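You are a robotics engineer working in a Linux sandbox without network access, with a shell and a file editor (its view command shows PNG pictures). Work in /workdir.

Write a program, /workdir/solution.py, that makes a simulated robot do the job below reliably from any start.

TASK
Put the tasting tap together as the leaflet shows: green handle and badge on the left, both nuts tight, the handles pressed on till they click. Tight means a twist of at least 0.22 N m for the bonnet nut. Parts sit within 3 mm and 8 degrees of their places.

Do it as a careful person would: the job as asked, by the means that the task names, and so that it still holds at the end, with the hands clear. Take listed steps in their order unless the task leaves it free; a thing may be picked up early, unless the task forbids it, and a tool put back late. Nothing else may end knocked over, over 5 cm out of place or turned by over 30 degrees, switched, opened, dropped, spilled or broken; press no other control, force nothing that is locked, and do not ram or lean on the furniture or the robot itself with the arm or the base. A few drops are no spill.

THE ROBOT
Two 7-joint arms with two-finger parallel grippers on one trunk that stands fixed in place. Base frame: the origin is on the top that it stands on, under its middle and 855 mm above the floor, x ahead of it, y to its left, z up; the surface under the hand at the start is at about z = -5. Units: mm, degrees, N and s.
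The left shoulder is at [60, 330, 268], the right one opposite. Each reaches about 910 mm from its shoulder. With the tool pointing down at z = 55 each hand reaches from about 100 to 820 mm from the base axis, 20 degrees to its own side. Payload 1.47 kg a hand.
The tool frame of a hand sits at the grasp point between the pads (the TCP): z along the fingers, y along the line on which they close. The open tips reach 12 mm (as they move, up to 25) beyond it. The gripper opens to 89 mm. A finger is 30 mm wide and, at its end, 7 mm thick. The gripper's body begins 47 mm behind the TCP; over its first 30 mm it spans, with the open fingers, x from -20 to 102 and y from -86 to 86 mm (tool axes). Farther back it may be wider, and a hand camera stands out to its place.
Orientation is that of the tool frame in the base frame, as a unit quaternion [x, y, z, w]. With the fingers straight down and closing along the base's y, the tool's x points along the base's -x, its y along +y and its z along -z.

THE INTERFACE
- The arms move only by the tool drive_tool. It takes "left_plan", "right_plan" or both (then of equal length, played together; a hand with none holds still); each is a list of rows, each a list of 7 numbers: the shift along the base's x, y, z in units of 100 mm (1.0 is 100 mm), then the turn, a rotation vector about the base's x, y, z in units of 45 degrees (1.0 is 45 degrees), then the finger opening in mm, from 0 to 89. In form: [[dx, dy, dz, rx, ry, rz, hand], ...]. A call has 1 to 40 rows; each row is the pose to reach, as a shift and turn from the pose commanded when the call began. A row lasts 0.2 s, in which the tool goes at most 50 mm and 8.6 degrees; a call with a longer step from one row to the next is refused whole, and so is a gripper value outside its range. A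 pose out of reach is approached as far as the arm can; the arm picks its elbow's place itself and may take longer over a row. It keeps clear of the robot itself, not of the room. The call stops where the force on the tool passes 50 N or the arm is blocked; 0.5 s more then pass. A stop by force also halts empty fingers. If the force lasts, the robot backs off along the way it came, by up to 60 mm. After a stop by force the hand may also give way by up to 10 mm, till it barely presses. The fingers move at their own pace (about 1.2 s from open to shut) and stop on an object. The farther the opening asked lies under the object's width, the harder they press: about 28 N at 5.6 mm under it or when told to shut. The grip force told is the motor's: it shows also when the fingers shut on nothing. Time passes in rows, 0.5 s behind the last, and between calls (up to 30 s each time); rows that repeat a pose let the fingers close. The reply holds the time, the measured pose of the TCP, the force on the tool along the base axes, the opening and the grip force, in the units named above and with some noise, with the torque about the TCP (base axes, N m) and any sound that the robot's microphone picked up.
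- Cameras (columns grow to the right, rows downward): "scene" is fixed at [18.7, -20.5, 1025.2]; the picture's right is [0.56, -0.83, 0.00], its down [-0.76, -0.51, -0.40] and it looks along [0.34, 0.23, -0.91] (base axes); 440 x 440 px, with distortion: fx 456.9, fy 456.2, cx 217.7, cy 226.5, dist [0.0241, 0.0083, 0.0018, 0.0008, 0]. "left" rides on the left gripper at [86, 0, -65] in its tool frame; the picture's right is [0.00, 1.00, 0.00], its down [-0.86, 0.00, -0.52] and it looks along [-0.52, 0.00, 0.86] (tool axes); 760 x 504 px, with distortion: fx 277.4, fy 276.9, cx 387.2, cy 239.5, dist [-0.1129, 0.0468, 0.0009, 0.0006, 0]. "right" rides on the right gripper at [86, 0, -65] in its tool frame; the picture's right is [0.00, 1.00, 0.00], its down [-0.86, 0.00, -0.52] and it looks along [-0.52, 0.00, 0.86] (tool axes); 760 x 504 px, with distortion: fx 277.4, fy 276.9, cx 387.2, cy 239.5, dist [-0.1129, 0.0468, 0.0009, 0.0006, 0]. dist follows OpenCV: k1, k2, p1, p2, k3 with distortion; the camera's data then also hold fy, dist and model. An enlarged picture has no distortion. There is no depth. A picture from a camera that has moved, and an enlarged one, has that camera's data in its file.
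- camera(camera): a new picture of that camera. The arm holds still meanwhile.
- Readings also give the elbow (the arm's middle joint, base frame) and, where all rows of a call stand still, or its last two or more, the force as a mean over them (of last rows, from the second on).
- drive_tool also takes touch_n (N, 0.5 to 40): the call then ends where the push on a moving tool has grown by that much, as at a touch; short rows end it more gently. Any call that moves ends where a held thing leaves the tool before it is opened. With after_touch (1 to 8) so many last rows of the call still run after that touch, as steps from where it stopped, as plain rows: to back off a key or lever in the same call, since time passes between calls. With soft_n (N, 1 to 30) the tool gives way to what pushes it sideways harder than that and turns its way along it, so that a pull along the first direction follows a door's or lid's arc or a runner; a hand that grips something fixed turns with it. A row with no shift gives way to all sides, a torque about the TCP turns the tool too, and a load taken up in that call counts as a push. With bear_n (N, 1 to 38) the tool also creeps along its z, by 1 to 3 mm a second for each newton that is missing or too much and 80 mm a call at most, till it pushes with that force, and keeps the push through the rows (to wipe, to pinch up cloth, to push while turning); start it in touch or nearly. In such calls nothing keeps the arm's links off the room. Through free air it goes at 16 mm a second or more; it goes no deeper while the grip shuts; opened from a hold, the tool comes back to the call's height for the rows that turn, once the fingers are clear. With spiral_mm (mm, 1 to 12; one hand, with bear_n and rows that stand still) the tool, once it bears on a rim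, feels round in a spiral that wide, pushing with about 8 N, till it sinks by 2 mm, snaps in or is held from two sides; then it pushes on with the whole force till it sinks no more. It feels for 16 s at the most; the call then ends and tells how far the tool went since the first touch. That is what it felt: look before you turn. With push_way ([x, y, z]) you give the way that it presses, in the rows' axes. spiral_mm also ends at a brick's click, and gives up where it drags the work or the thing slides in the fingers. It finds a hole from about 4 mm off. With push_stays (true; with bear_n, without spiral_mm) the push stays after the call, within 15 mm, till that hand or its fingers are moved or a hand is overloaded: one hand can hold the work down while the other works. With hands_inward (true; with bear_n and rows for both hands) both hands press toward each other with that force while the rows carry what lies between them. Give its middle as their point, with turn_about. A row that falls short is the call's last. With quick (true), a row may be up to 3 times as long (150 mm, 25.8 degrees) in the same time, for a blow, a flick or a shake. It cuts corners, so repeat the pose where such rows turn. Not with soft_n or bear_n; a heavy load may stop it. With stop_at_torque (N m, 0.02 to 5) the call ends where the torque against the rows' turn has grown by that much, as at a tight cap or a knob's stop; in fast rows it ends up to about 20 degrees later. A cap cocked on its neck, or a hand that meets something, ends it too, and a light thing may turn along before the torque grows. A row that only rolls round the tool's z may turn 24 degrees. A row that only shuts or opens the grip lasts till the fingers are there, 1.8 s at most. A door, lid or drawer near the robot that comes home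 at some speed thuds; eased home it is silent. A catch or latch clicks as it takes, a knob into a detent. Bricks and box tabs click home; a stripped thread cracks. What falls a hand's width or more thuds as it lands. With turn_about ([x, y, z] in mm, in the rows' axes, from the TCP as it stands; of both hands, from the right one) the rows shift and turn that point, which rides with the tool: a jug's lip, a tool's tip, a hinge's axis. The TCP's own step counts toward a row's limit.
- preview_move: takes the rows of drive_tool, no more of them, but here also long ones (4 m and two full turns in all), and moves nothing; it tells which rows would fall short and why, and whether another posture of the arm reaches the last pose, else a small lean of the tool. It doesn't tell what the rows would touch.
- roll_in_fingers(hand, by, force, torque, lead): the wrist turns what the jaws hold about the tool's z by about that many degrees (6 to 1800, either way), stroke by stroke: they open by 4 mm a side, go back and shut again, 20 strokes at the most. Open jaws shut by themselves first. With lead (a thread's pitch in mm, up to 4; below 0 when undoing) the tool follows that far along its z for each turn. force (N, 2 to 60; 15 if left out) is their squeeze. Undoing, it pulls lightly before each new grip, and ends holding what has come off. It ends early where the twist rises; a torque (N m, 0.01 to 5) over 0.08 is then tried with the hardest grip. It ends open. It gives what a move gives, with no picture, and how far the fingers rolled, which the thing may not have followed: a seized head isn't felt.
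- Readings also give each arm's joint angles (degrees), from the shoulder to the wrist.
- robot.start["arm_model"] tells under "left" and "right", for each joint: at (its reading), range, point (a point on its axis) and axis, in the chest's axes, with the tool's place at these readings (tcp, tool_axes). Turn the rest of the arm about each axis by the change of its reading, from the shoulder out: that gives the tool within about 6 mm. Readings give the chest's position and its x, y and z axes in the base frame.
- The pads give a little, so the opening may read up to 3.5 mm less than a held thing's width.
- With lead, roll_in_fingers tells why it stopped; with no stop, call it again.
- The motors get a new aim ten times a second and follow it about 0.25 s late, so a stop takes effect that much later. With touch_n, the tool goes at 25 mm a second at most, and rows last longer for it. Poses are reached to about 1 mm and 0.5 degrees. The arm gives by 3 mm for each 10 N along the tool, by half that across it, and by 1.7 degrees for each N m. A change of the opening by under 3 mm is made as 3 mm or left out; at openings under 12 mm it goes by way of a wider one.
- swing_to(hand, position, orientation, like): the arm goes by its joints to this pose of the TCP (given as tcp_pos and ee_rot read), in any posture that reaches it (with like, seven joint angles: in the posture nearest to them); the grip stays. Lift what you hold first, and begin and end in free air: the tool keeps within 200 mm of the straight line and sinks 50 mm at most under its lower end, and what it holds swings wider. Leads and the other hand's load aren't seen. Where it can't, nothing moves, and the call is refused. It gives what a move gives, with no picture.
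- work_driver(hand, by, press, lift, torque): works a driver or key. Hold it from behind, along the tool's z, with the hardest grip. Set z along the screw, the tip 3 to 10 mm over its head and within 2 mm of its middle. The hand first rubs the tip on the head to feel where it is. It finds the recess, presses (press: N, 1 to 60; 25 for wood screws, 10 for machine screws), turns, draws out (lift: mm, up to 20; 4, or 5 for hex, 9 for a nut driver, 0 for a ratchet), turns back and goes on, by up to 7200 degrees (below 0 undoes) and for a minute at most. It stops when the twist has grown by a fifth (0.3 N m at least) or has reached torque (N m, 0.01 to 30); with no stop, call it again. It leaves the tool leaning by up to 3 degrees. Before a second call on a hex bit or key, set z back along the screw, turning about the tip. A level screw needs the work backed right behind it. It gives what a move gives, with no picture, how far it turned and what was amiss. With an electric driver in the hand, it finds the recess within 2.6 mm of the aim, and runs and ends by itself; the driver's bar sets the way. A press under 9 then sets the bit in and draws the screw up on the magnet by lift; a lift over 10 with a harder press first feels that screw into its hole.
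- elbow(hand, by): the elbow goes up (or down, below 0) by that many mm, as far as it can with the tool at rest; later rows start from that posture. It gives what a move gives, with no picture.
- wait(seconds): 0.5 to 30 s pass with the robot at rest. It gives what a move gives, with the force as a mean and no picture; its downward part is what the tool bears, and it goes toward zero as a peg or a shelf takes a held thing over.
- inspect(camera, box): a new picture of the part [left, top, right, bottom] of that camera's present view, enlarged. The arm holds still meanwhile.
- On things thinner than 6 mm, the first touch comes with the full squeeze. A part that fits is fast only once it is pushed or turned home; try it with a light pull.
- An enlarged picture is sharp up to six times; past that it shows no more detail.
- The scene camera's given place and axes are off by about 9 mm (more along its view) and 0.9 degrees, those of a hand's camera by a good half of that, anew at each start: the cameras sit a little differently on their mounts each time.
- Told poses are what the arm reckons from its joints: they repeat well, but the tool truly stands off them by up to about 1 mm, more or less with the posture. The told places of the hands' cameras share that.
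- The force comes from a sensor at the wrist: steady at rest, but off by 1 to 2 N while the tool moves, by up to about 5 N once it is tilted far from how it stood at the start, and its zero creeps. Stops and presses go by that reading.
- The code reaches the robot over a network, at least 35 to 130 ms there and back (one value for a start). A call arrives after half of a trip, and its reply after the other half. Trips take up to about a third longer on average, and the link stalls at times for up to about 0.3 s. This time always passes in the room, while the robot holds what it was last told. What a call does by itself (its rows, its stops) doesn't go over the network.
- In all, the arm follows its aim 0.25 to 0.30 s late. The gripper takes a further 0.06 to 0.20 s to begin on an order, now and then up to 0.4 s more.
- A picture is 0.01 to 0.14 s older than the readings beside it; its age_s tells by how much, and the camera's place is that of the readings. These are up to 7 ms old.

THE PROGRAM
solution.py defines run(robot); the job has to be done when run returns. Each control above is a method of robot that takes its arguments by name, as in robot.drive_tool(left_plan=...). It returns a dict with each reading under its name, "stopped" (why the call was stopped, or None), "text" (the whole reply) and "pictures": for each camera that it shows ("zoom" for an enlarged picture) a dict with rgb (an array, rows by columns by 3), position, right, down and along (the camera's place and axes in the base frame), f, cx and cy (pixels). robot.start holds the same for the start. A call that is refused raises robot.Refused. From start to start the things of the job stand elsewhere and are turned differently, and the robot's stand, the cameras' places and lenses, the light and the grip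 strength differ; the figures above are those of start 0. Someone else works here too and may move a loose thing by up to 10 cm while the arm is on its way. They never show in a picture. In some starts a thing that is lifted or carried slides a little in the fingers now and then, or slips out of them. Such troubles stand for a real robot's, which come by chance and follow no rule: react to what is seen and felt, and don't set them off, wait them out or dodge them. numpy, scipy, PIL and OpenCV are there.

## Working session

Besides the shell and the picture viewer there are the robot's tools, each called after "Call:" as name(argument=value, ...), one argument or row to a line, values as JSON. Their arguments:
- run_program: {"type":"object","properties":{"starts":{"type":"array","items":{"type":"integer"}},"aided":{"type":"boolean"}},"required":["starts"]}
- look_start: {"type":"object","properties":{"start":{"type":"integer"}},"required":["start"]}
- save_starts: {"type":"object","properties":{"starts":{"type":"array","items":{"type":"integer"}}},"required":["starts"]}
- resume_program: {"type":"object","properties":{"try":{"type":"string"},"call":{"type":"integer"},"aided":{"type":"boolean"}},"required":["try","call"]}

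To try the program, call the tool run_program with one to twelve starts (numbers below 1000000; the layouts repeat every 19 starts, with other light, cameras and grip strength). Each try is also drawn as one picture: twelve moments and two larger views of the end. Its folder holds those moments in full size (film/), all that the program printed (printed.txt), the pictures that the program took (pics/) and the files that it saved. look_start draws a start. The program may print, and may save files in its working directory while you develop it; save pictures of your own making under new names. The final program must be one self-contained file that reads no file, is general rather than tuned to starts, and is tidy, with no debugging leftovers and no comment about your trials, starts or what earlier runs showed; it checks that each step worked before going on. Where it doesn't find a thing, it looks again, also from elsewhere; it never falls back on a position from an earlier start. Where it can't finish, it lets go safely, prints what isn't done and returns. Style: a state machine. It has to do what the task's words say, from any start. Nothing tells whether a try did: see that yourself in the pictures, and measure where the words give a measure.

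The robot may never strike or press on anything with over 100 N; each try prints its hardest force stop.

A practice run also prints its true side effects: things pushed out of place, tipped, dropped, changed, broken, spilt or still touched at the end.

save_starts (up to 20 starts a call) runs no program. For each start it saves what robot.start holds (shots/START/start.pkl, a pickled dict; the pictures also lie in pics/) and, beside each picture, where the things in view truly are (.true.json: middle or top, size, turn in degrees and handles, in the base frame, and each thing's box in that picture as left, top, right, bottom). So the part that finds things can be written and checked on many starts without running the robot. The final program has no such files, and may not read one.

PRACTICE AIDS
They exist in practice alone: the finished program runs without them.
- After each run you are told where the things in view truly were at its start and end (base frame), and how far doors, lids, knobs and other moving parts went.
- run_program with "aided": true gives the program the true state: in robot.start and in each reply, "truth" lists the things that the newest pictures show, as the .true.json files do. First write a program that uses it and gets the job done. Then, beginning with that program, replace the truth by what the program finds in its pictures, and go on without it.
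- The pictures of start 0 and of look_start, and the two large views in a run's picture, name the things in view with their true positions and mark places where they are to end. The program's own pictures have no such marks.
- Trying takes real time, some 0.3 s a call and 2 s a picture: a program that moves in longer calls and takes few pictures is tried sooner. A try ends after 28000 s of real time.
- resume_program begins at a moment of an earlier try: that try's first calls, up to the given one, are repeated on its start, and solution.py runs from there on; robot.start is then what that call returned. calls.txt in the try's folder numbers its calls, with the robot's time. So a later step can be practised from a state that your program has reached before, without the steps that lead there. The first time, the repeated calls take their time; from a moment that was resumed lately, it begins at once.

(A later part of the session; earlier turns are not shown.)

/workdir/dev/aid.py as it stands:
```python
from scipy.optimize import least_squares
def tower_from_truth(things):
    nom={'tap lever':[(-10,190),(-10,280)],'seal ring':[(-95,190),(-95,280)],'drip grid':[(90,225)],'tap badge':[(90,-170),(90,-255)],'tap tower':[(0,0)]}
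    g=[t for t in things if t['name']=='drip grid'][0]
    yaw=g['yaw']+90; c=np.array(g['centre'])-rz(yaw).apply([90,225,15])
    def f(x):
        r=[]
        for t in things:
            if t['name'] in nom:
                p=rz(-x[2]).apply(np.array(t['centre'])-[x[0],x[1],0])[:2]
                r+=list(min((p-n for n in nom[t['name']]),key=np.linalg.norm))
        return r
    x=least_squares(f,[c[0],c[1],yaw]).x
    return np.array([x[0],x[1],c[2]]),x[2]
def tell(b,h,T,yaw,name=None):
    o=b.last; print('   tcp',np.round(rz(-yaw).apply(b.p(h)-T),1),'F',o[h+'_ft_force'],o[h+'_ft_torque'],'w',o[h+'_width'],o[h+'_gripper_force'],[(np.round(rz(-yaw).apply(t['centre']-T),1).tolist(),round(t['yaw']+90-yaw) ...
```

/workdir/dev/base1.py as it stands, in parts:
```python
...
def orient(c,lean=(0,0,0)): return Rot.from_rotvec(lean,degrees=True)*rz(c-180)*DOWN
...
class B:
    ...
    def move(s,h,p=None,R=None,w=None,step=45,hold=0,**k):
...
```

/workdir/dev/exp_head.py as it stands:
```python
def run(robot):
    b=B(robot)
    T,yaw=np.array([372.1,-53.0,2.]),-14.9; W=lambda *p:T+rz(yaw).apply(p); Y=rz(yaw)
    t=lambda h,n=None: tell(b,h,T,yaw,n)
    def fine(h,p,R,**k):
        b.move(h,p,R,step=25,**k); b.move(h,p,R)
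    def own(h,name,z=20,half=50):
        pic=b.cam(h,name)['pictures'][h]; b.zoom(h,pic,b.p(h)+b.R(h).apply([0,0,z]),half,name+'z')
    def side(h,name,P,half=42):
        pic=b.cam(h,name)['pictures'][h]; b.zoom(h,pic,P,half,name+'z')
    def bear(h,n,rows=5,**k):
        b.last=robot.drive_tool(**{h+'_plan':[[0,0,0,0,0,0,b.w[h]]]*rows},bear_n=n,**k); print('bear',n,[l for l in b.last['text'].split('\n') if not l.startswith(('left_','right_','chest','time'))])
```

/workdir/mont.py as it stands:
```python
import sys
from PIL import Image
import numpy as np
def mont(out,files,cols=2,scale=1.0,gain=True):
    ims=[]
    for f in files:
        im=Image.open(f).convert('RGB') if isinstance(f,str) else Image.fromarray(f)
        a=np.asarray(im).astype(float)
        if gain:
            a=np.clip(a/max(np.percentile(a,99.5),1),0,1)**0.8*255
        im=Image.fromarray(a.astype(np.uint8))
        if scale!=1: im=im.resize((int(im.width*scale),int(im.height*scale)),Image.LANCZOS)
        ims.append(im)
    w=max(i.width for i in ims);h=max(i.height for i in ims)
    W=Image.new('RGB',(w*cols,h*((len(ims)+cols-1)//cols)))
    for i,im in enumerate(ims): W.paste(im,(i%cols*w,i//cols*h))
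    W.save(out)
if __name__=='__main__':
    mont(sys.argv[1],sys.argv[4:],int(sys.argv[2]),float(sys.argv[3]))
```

Call:
run_program(
  starts=[13],
  aided=true,
)

```text
start 13: the program ran to its end; ended at 93 s after 84 calls; force stops 0; side effects: tap nut lager is still touched; picture: runs/009_start13/film.png
truly, at the start (base frame, mm): drip grid middle [517.0, 141.0, 17.0], turned -105.0 degrees; tap lever middle [435.0, 220.0, 39.0], turned -105.0 degrees; seal ring middle [352.0, 242.0, 17.0], turned -105.0 degrees; tap badge middle [394.0, -322.0, 34.0], turned -105.0 degrees; tap lever middle [411.0, 133.0, 39.0], turned -105.0 degrees; seal ring middle [329.0, 155.0, 17.0], turned -105.0 degrees; tap badge middle [415.0, -240.0, 34.0], turned -105.0 degrees; bonnet nut middle [227.0, -190.0, 12.0], turned -105.0 degrees; tap handle middle [297.0, -297.0, 44.0], turned -105.0 degrees; bonnet nut middle [227.0, -276.0, 12.0], turned -128.0 degrees; tap handle middle [319.0, -215.0, 44.0], turned -105.0 degrees; tap tower middle [372.0, -53.0, 104.0], turned -105.0 degrees; beer bottle middle [375.0, -533.0, 130.0], turned -67.0 degrees; blue work board middle [367.0, -52.0, 10.0], turned -105.0 degrees; beer bottle middle [279.0, -515.0, 130.0], turned -91.0 degrees; bean packet middle [315.0, 449.0, 53.0], turned -105.0 degrees
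truly, at the end (base frame, mm): drip grid middle [517.0, 141.0, 17.0], turned -105.0 degrees; tap lever middle [435.0, 220.0, 39.0], turned -105.0 degrees; seal ring middle [352.0, 242.0, 17.0], turned -105.0 degrees; tap badge middle [394.0, -322.0, 34.0], turned -105.0 degrees; tap lever middle [358.0, 11.0, 199.0], turned -104.0 degrees; tap badge middle [415.0, -240.0, 34.0], turned -105.0 degrees; bonnet nut middle [358.0, 11.0, 200.0], turned -105.0 degrees; tap handle middle [297.0, -297.0, 44.0], turned -105.0 degrees; bonnet nut middle [227.0, -276.0, 12.0], turned -128.0 degrees; tap handle middle [319.0, -215.0, 44.0], turned -105.0 degrees; tap tower middle [372.0, -53.0, 104.0], turned -105.0 degrees; blue work board middle [367.0, -52.0, 10.0], turned -105.0 degrees; tap leaflet middle [686.0, 54.0, 125.0], turned -105.0 degrees
truly, parts that move: right curtain slides from 0 (shut) to 806 (open) mm: 644.6 at the start, 644.6 to 644.6 on the way, 644.6 at the end
 0)]
left [358.  10. 219.] 75 err [-0.2  0.2  0. ] [0. 0. 0.] [30.3, -6.1, 16.4, 125.1, 1.6, 60.4, 120.7] []
left [358.  10. 302.] 75 err [ 0.   0.4 -5. ] [0.2 0.6 0.2] [29.7, -8.1, 16.0, 113.9, 2.6, 74.4, 120.1] []
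   tcp [-30.1  57.9 295. ] F [0.0, 0.3, -0.4] [-0.06, -0.01, 0.0] w 33.6 0.0 [([-95.3, 279.9, 15.0], 0, 0), ([-30.1, 58.2, 195.0], -1, 0)]
left [358. 137. 336.] 90 err [-0.  -0.7  0. ] [ 0.1 -0.2 -0. ] [24.8, -36.5, -10.6, 140.4, 33.6, 67.5, 94.6] []
right [ 227. -190.  322.] 135 err [-0.1 -0.7 -0.1] [ 0.1 -0.  -0.3] [65.5, -55.1, -14.5, 141.6, -11.9, 92.6, -78.3] []
right [ 227. -190.  102.] 135 err [-0.4  0.1  0.7] [-0.1  0.   0.2] [60.3, -47.7, -25.8, 174.3, -23.8, 53.0, -78.2] []
right [ 227. -190.   30.] 135 err [ 1.   0.6 -0.8] [0.  0.  0.3] [60.1, -24.8, -30.8, 178.1, -28.9, 26.5, -77.4] []
right [ 227. -190.   30.] 135 err [-0.   0.1  0.4] [ 0.   0.  -0.1] [59.7, -25.4, -30.6, 178.4, -29.0, 26.8, -76.9] []
right [ 227. -190.   30.] 135 err [0.  0.1 0. ] [0. 0. 0.] [59.7, -25.4, -30.6, 178.4, -29.0, 26.8, -76.9] []
   tcp [-105.1 -169.8   28.4] F [-0.3, 0.1, 0.3] [-0.02, 0.01, -0.01] w 34.8 27.6 [([-105.0, -169.7, 10.0], 0, 0), ([-82.9, -252.8, 10.0], -23, 0)]
right [ 227. -190.   92.] 135 err [-0.7 -0.6  0.3] [-0.  -0.1 -0.1] [60.3, -46.0, -27.3, 175.4, -25.5, 50.1, -77.2] []
right [ 227. -190.  312.] 135 err [ 0.2  0.1 -0.7] [-0.  -0.1 -0.1] [65.8, -55.6, -15.1, 143.4, -12.5, 91.2, -78.0] []
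right [358.  10. 312.] 135 err [0.9 1.  0.1] [0.  0.4 0.3] [71.9, -5.3, -22.2, 108.5, -1.7, 76.6, -85.1] []
right [358.  10. 287.] 135 err [-0.6 -0.2 -0.1] [-0.1 -0.3 -0.3] [71.6, -5.7, -21.6, 113.0, -2.5, 72.1, -84.0] []
right [358.  10. 287.] 135 err [-0.3 -0.6  0.7] [0.2 0.4 0.3] [71.5, -5.5, -21.9, 112.7, -1.7, 72.6, -85.1] []
   tcp [-30.1  56.9 285.7] F [0.4, 0.2, -1.2] [-0.02, 0.06, -0.01] w 34.8 27.7 [([-30.8, 57.0, 267.0], 1, 0), ([-82.9, -252.8, 10.0], -23, 0)]
stop stopped in row 16 (right hand): the force on the tool changed by as much as was asked; the commanded pose now lies on the row's line, as far along as the tool got
right [358.  10. 202.] 135 err [-0.2  0.5 16.1] [-0.1 -0.3 -0.3] [70.4, -2.8, -21.1, 121.6, -1.4, 60.9, -84.8] ["stopped in row 16 (right hand): the force on the tool changed by as much as was asked; the commanded pose now lies on the row's line, as far along as the tool got"]
   tcp [-30.3  58.  216.1] F [0.8, 1.0, -2.3] [0.01, 0.02, -0.01] w 34.8 27.6 [([-30.1, 58.2, 198.0], 0, 0), ([-82.9, -252.8, 10.0], -23, 0)]
```

```bash
cd /workdir/runs/009_start13; grep -v '\[\]$' printed.txt | cut -c1-250; tail -2 calls.txt; python3 ../../mont.py ../../pics/m3.png 4 0.6 l0z.png l1z.png l2z.png lsz.png ls2z.png l3z.png r1z.png r2z.png rsz.png rs2z.png rs3z.png r4z.png n1z.png n2z.png n3z.png ns2z.png
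```

```text
   tcp [-10.3 190.4  76.9] F [0.1, 0.1, 0.1] [-0.03, 0.01, 0.0] w 29.9 0.2 [([-9.4, 280.0, 37.0], 0, 0), ([-10.2, 189.7, 37.0], 0, 0)]
   tcp [ -9.6 189.4  76.8] F [0.1, 0.1, -0.2] [-0.07, 0.0, 0.0] w 8.1 28.1 [([-9.4, 280.0, 37.0], 0, 0), ([-10.2, 189.7, 37.0], 0, 0)]
   tcp [ -9.8 190.6 140.9] F [0.0, 0.2, -0.7] [-0.03, 0.01, -0.01] w 8.1 27.7 [([-9.4, 280.0, 37.0], 0, 0), ([-10.5, 190.7, 101.0], 0, 0)]
   tcp [-29.6  58.3 275. ] F [-0.2, 0.2, -0.5] [-0.05, -0.04, 0.0] w 8.1 28.2 [([-9.4, 280.0, 37.0], 0, 0), ([-30.1, 58.2, 235.0], 0, 0)]
   tcp [-29.2  57.  236.9] F [2.0, 1.8, 2.5] [0.07, -0.11, 0.0] w 8.1 28.2 [([-9.4, 280.0, 37.0], 0, 0), ([-30.1, 58.2, 197.0], 0, 0)]
   tcp [-30.   58.3 299.8] F [0.2, 0.1, -0.6] [-0.02, 0.03, -0.01] w 29.6 0.0 [([-9.4, 280.0, 37.0], 0, 0), ([-30.1, 58.2, 197.0], 1, 0)]
   tcp [-95.4 189.8  37.4] F [0.3, 0.1, -0.3] [-0.03, 0.04, 0.0] w 20.9 0.1 [([-95.3, 279.9, 15.0], 0, 0), ([-95.1, 189.9, 15.0], 0, 0)]
   tcp [-95.1 189.7  37.5] F [1.2, -0.3, 0.0] [-0.01, 0.01, 0.0] w 18.8 2.4 [([-95.3, 279.9, 15.0], 0, 0), ([-96.1, 189.7, 15.0], 0, 0)]
   tcp [-95.  190.5  90.2] F [0.3, 0.3, 0.0] [-0.07, 0.03, -0.01] w 18.8 2.5 [([-95.3, 279.9, 15.0], 0, 0), ([-95.4, 190.9, 67.0], 0, 3)]
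   tcp [-28.9  58.  282.6] F [0.1, -0.1, -0.2] [0.0, 0.01, -0.01] w 18.8 2.1 [([-95.3, 279.9, 15.0], 0, 0), ([-30.1, 58.2, 259.0], 0, 3)]
stop stopped in row 16 (left hand): the force on the tool changed by as much as was asked; the commanded pose now lies on the row's line, as far along as the tool got
left [358.  10. 212.] 75 err [-0.4 -0.6  7.4] [ 0.  -0.3 -0.2] [30.4, -5.8, 16.3, 124.6, 1.6, 60.8, 120.7] ["stopped in row 16 (left hand): the force on the tool changed by as much as was asked; the commanded pose now lies on the row's line, as far a
   tcp [-30.2  56.8 217.4] F [0.2, 0.2, 1.0] [-0.03, 0.04, -0.01] w 18.8 2.3 [([-95.3, 279.9, 15.0], 0, 0), ([-30.8, 57.0, 195.0], 0, 0)]
bear 8 ["left joints allow a turn about the tool's z of: [290.0, -50.0]"]
   tcp [-30.2  56.8 217.3] F [-1.8, 1.3, 8.5] [-0.05, -0.01, 0.01] w 18.8 2.5 [([-95.3, 279.9, 15.0], 0, 0), ([-30.8, 57.0, 195.0], 0, 0)]
   tcp [-30.1  57.9 295. ] F [0.0, 0.3, -0.4] [-0.06, -0.01, 0.0] w 33.6 0.0 [([-95.3, 279.9, 15.0], 0, 0), ([-30.1, 58.2, 195.0], -1, 0)]
   tcp [-105.1 -169.8   28.4] F [-0.3, 0.1, 0.3] [-0.02, 0.01, -0.01] w 34.8 27.6 [([-105.0, -169.7, 10.0], 0, 0), ([-82.9, -252.8, 10.0], -23, 0)]
   tcp [-30.1  56.9 285.7] F [0.4, 0.2, -1.2] [-0.02, 0.06, -0.01] w 34.8 27.7 [([-30.8, 57.0, 267.0], 1, 0), ([-82.9, -252.8, 10.0], -23, 0)]
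stop stopped in row 16 (right hand): the force on the tool changed by as much as was asked; the commanded pose now lies on the row's line, as far along as the tool got
right [358.  10. 202.] 135 err [-0.2  0.5 16.1] [-0.1 -0.3 -0.3] [70.4, -2.8, -21.1, 121.6, -1.4, 60.9, -84.8] ["stopped in row 16 (right hand): the force on the tool changed by as much as was asked; the commanded pose now lies on the row's line, as 
   tcp [-30.3  58.  216.1] F [0.8, 1.0, -2.3] [0.01, 0.02, -0.01] w 34.8 27.6 [([-30.1, 58.2, 198.0], 0, 0), ([-82.9, -252.8, 10.0], -23, 0)]
83 92.7 s camera
84 92.9 s inspect
```

View /workdir/pics/m3.png

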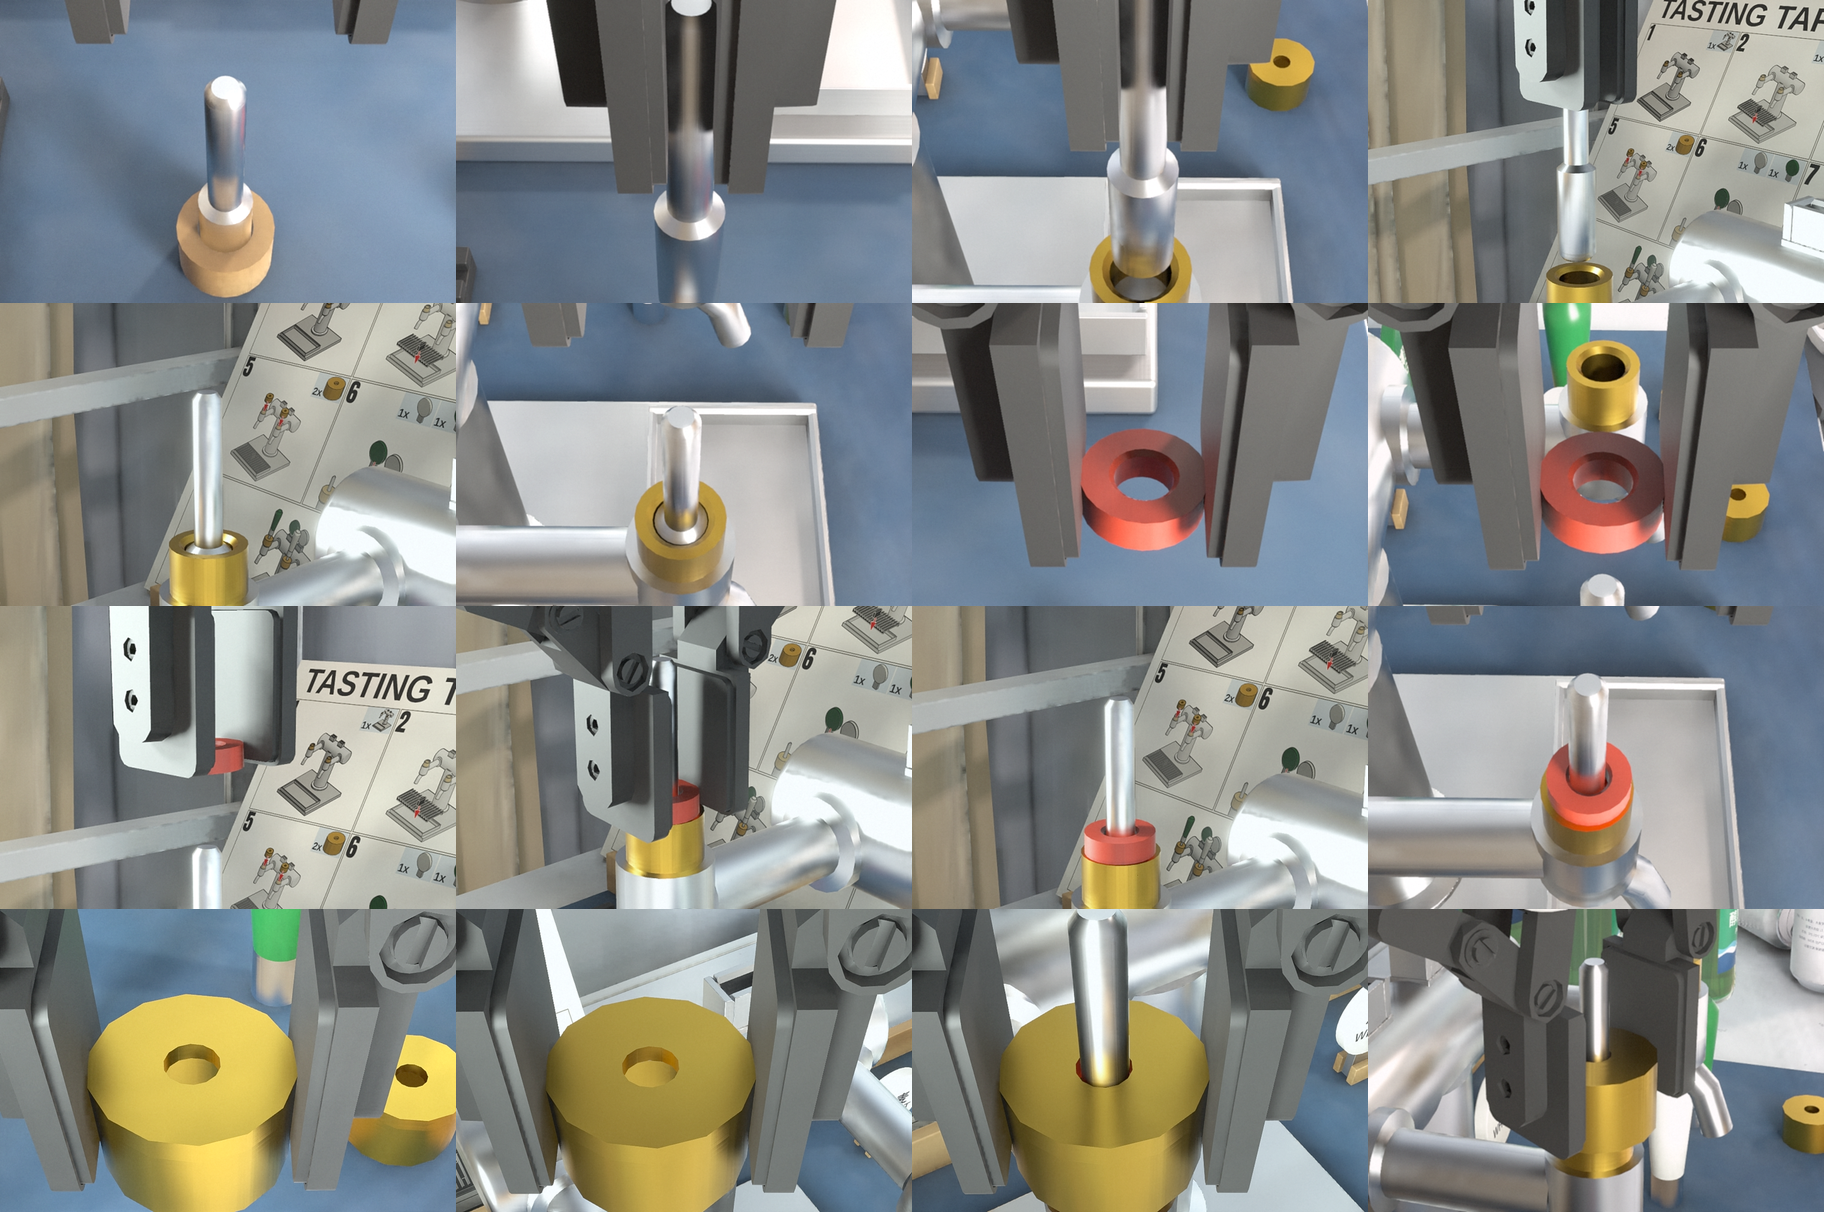

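```bash
cd /workdir
cat dev/base1.py dev/aid.py dev/exp_head.py > solution.py; cat >> solution.py <<'E'
    h='right'; b.w[h]=0; R=Y*orient(150)
    def say(): print({k:v for k,v in b.last.items() if not k.startswith(('left_','right_','chest','text','truth','pictures'))})
    for i in range(8):
        b.last=robot.roll_in_fingers(hand=h,by=360,force=15,torque=0.3,lead=2); say(); t(h,'bonnet nut')
        if b.last['stopped'] or 'twist' in b.last['text']: break
    b.w[h]=b.last[h+'_width']
    side('left','ns2',W(-30,57.5,205))
    b.move(h,w=0); b.move(h,hold=3); t(h,'bonnet nut')
    for i in range(4):
        b.last=robot.drive_tool(right_plan=[[0,0,0,0,0,-0.5/45,0]]*4); say(); t(h,'bonnet nut')
        if abs(b.last[h+'_ft_torque'][2])>0.4: break
    b.move(h,w=50); b.move(h,W(-30,57.5,310),R); own(h,'n4',90)
    R=Y*orient(-90)
    b.move(h,W(0,-200,350),R); b.move(h,W(90,-255,300),R,w=30); b.move(h,W(90,-255,130),R); own(h,'b0',85,60)
    fine(h,W(90,-255,62),R); b.move(h,w=0); t(h,'tap badge'); b.move(h,W(90,-255,130),R,step=15); own(h,'b1',25,80); t(h,'tap badge')
    b.move(h,W(90,-255,310),R); b.move(h,W(58.7,26.5,310),R); fine(h,W(58.7,26.5,274),R); own(h,'b2',25,80); side('left','bs',W(58,26,225)); t(h,'tap badge')
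    b.move(h,W(58.7,26.5,245),R,step=1.5,touch_n=4); t(h,'tap badge'); bear(h,12); t(h,'tap badge')
    b.move(h,w=30); b.move(h,W(58.7,26.5,330),R); own(h,'b3',90); side('left','bs2',W(58,26,225)); t(h,'tap badge')
    R=Y*orient(150)
    b.move(h,W(-10,-200,350),R); b.move(h,W(-10,-255,300),R,w=45); b.move(h,W(-10,-255,150),R); own(h,'h0',100,60)
    fine(h,W(-10,-255,75),R); b.move(h,w=0); t(h,'tap handle'); b.move(h,W(-10,-255,150),R,step=15); own(h,'h1',25,95); t(h,'tap handle')
    b.move(h,W(-10,-255,350),R); b.move(h,W(-30,57.5,350),R); fine(h,W(-30,57.5,318),R); own(h,'h2',25,95); side('left','hs',W(-30,57.5,260),60); t(h,'tap handle')
    b.move(h,W(-30,57.5,275),R,step=1,touch_n=3); t(h,'tap handle')
    for f in (6,12,18,25,32,38):
        bear(h,f,3); say(); t(h,'tap handle')
    side('left','hs2',W(-30,57.5,240),50)
    b.last=robot.drive_tool(right_plan=[[0,0,0.005*i,0,0,0,0] for i in range(1,9)],touch_n=3); say(); t(h,'tap handle')
    b.move(h,w=45); b.move(h,W(-30,57.5,370),R); own(h,'h3',110,60); t(h,'tap handle')
E
```

```text
(no output)
```

Call:
resume_program(
  try="runs/009_start13",
  call=80,
  aided=true,
)

```text
start 13: the program ran to its end; ended at 277 s after 80 calls; force stops 0; side effects: none; picture: runs/010_start13/film.png
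truly, at the start (base frame, mm): drip grid middle [517.0, 141.0, 17.0], turned -105.0 degrees; tap lever middle [435.0, 220.0, 39.0], turned -105.0 degrees; seal ring middle [352.0, 242.0, 17.0], turned -105.0 degrees; tap badge middle [394.0, -322.0, 34.0], turned -105.0 degrees; tap lever middle [411.0, 133.0, 39.0], turned -105.0 degrees; seal ring middle [329.0, 155.0, 17.0], turned -105.0 degrees; tap badge middle [415.0, -240.0, 34.0], turned -105.0 degrees; bonnet nut middle [227.0, -190.0, 12.0], turned -105.0 degrees; tap handle middle [297.0, -297.0, 44.0], turned -105.0 degrees; bonnet nut middle [227.0, -276.0, 12.0], turned -128.0 degrees; tap handle middle [319.0, -215.0, 44.0], turned -105.0 degrees; tap tower middle [372.0, -53.0, 104.0], turned -105.0 degrees; beer bottle middle [375.0, -533.0, 130.0], turned -67.0 degrees; blue work board middle [367.0, -52.0, 10.0], turned -105.0 degrees; beer bottle middle [279.0, -515.0, 130.0], turned -91.0 degrees; bean packet middle [315.0, 449.0, 53.0], turned -105.0 degrees
truly, at the end (base frame, mm): drip grid middle [517.0, 141.0, 17.0], turned -105.0 degrees; tap lever middle [435.0, 220.0, 39.0], turned -105.0 degrees; seal ring middle [352.0, 242.0, 17.0], turned -105.0 degrees; tap badge middle [437.0, -42.0, 224.0], turned -105.0 degrees; tap lever middle [358.0, 11.0, 199.0], turned -102.0 degrees; tap badge middle [415.0, -240.0, 34.0], turned -105.0 degrees; bonnet nut middle [358.0, 11.0, 194.0], turned -109.0 degrees; tap handle middle [358.0, 11.0, 261.0], turned -104.0 degrees; bonnet nut middle [227.0, -276.0, 12.0], turned -128.0 degrees; tap handle middle [319.0, -215.0, 44.0], turned -105.0 degrees; tap tower middle [372.0, -53.0, 104.0], turned -105.0 degrees; blue work board middle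 [367.0, -52.0, 10.0], turned -105.0 degrees; tap leaflet middle [686.0, 54.0, 125.0], turned -105.0 degrees
truly, parts that move: right curtain slides from 0 (shut) to 806 (open) mm: 644.6 at the start, 644.6 to 644.6 on the way, 644.6 at the end; ring pull turns from 0 (shut) to 85 (open) degrees: -0 at the start, -0 to -0 on the way, -0 at the end
s z of: [260.0, -90.0]"]
{'stopped': None, 'time_s': 264.9, "right joints allow a turn about the tool's z of": [260.0, -90.0]}
   tcp [-30.1  57.9 293.3] F [0.6, 0.2, 4.5] [-0.09, 0.04, -0.01] w 26.4 28.2 [([-30.1, 58.2, 260.0], 0, 0), ([-9.7, -170.2, 42.0], 0, 0)]
bear 12 ["right joints allow a turn about the tool's z of: [260.0, -90.0]"]
{'stopped': None, 'time_s': 266.1, "right joints allow a turn about the tool's z of": [260.0, -90.0]}
   tcp [-29.8  58.5 293.3] F [-0.2, -0.6, 12.1] [-0.17, 0.17, -0.01] w 26.4 28.2 [([-30.1, 58.2, 260.0], 0, 0), ([-9.7, -170.2, 42.0], 0, 0)]
bear 18 ["right joints allow a turn about the tool's z of: [260.0, -90.0]"]
{'stopped': None, 'time_s': 267.3, "right joints allow a turn about the tool's z of": [260.0, -90.0]}
   tcp [-29.6  58.7 293.1] F [-0.9, -0.9, 17.8] [-0.17, 0.19, -0.01] w 26.4 27.7 [([-30.3, 59.2, 260.0], 0, 0), ([-9.7, -170.2, 42.0], 0, 0)]
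bear 25 ["right joints allow a turn about the tool's z of: [260.0, -90.0]", 'heard: snap']
{'stopped': None, 'time_s': 268.5, "right joints allow a turn about the tool's z of": [260.0, -90.0], 'heard': 'snap'}
   tcp [-29.   59.1 291.7] F [-0.7, -1.3, 22.1] [-0.18, 0.2, -0.01] w 26.4 27.6 [([-29.4, 59.4, 259.0], 0, 1), ([-9.7, -170.2, 42.0], 0, 0)]
bear 32 ["right joints allow a turn about the tool's z of: [260.0, -90.0]"]
{'stopped': None, 'time_s': 269.7, "right joints allow a turn about the tool's z of": [260.0, -90.0]}
   tcp [-28.7  60.1 291.4] F [-1.3, -1.5, 30.5] [-0.21, 0.26, -0.01] w 26.4 27.8 [([-29.4, 59.4, 259.0], 0, 1), ([-9.7, -170.2, 42.0], 0, 0)]
bear 38 ["right joints allow a turn about the tool's z of: [260.0, -90.0]"]
{'stopped': None, 'time_s': 270.9, "right joints allow a turn about the tool's z of": [260.0, -90.0]}
   tcp [-27.9  61.3 288. ] F [-1.7, -1.8, 33.1] [-0.24, 0.28, -0.03] w 26.4 27.4 [([-28.7, 60.7, 259.0], 1, 2), ([-9.7, -170.2, 42.0], 0, 0)]
{'stopped': None, 'time_s': 273.6, "right joints allow a turn about the tool's z of": [260.0, -90.0]}
   tcp [-27.9  61.  287.8] F [-0.4, -0.3, 27.5] [-0.15, 0.2, -0.01] w 26.4 27.7 [([-28.4, 59.7, 259.0], 1, 2), ([-9.7, -170.2, 42.0], 0, 0)]
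right [361.  13. 290.] 135 err [-0.8 -0.7  0.2] [0. 0. 0.] [37.5, -5.5, 10.7, 113.0, 1.2, 71.3, -87.1] []
right [358.  10. 372.] 135 err [ -2.7  -2.7 -18.9] [-0.8  0.6  0.3] [37.3, -4.9, 10.9, 101.5, 0.8, 84.3, -87.3] []
   tcp [-31.9  54.2 351.1] F [0.6, 0.1, -0.2] [-0.02, 0.09, -0.01] w 45.2 0.0 [([-30.1, 58.2, 259.0], 1, 0), ([-9.7, -170.2, 42.0], 0, 0)]
```

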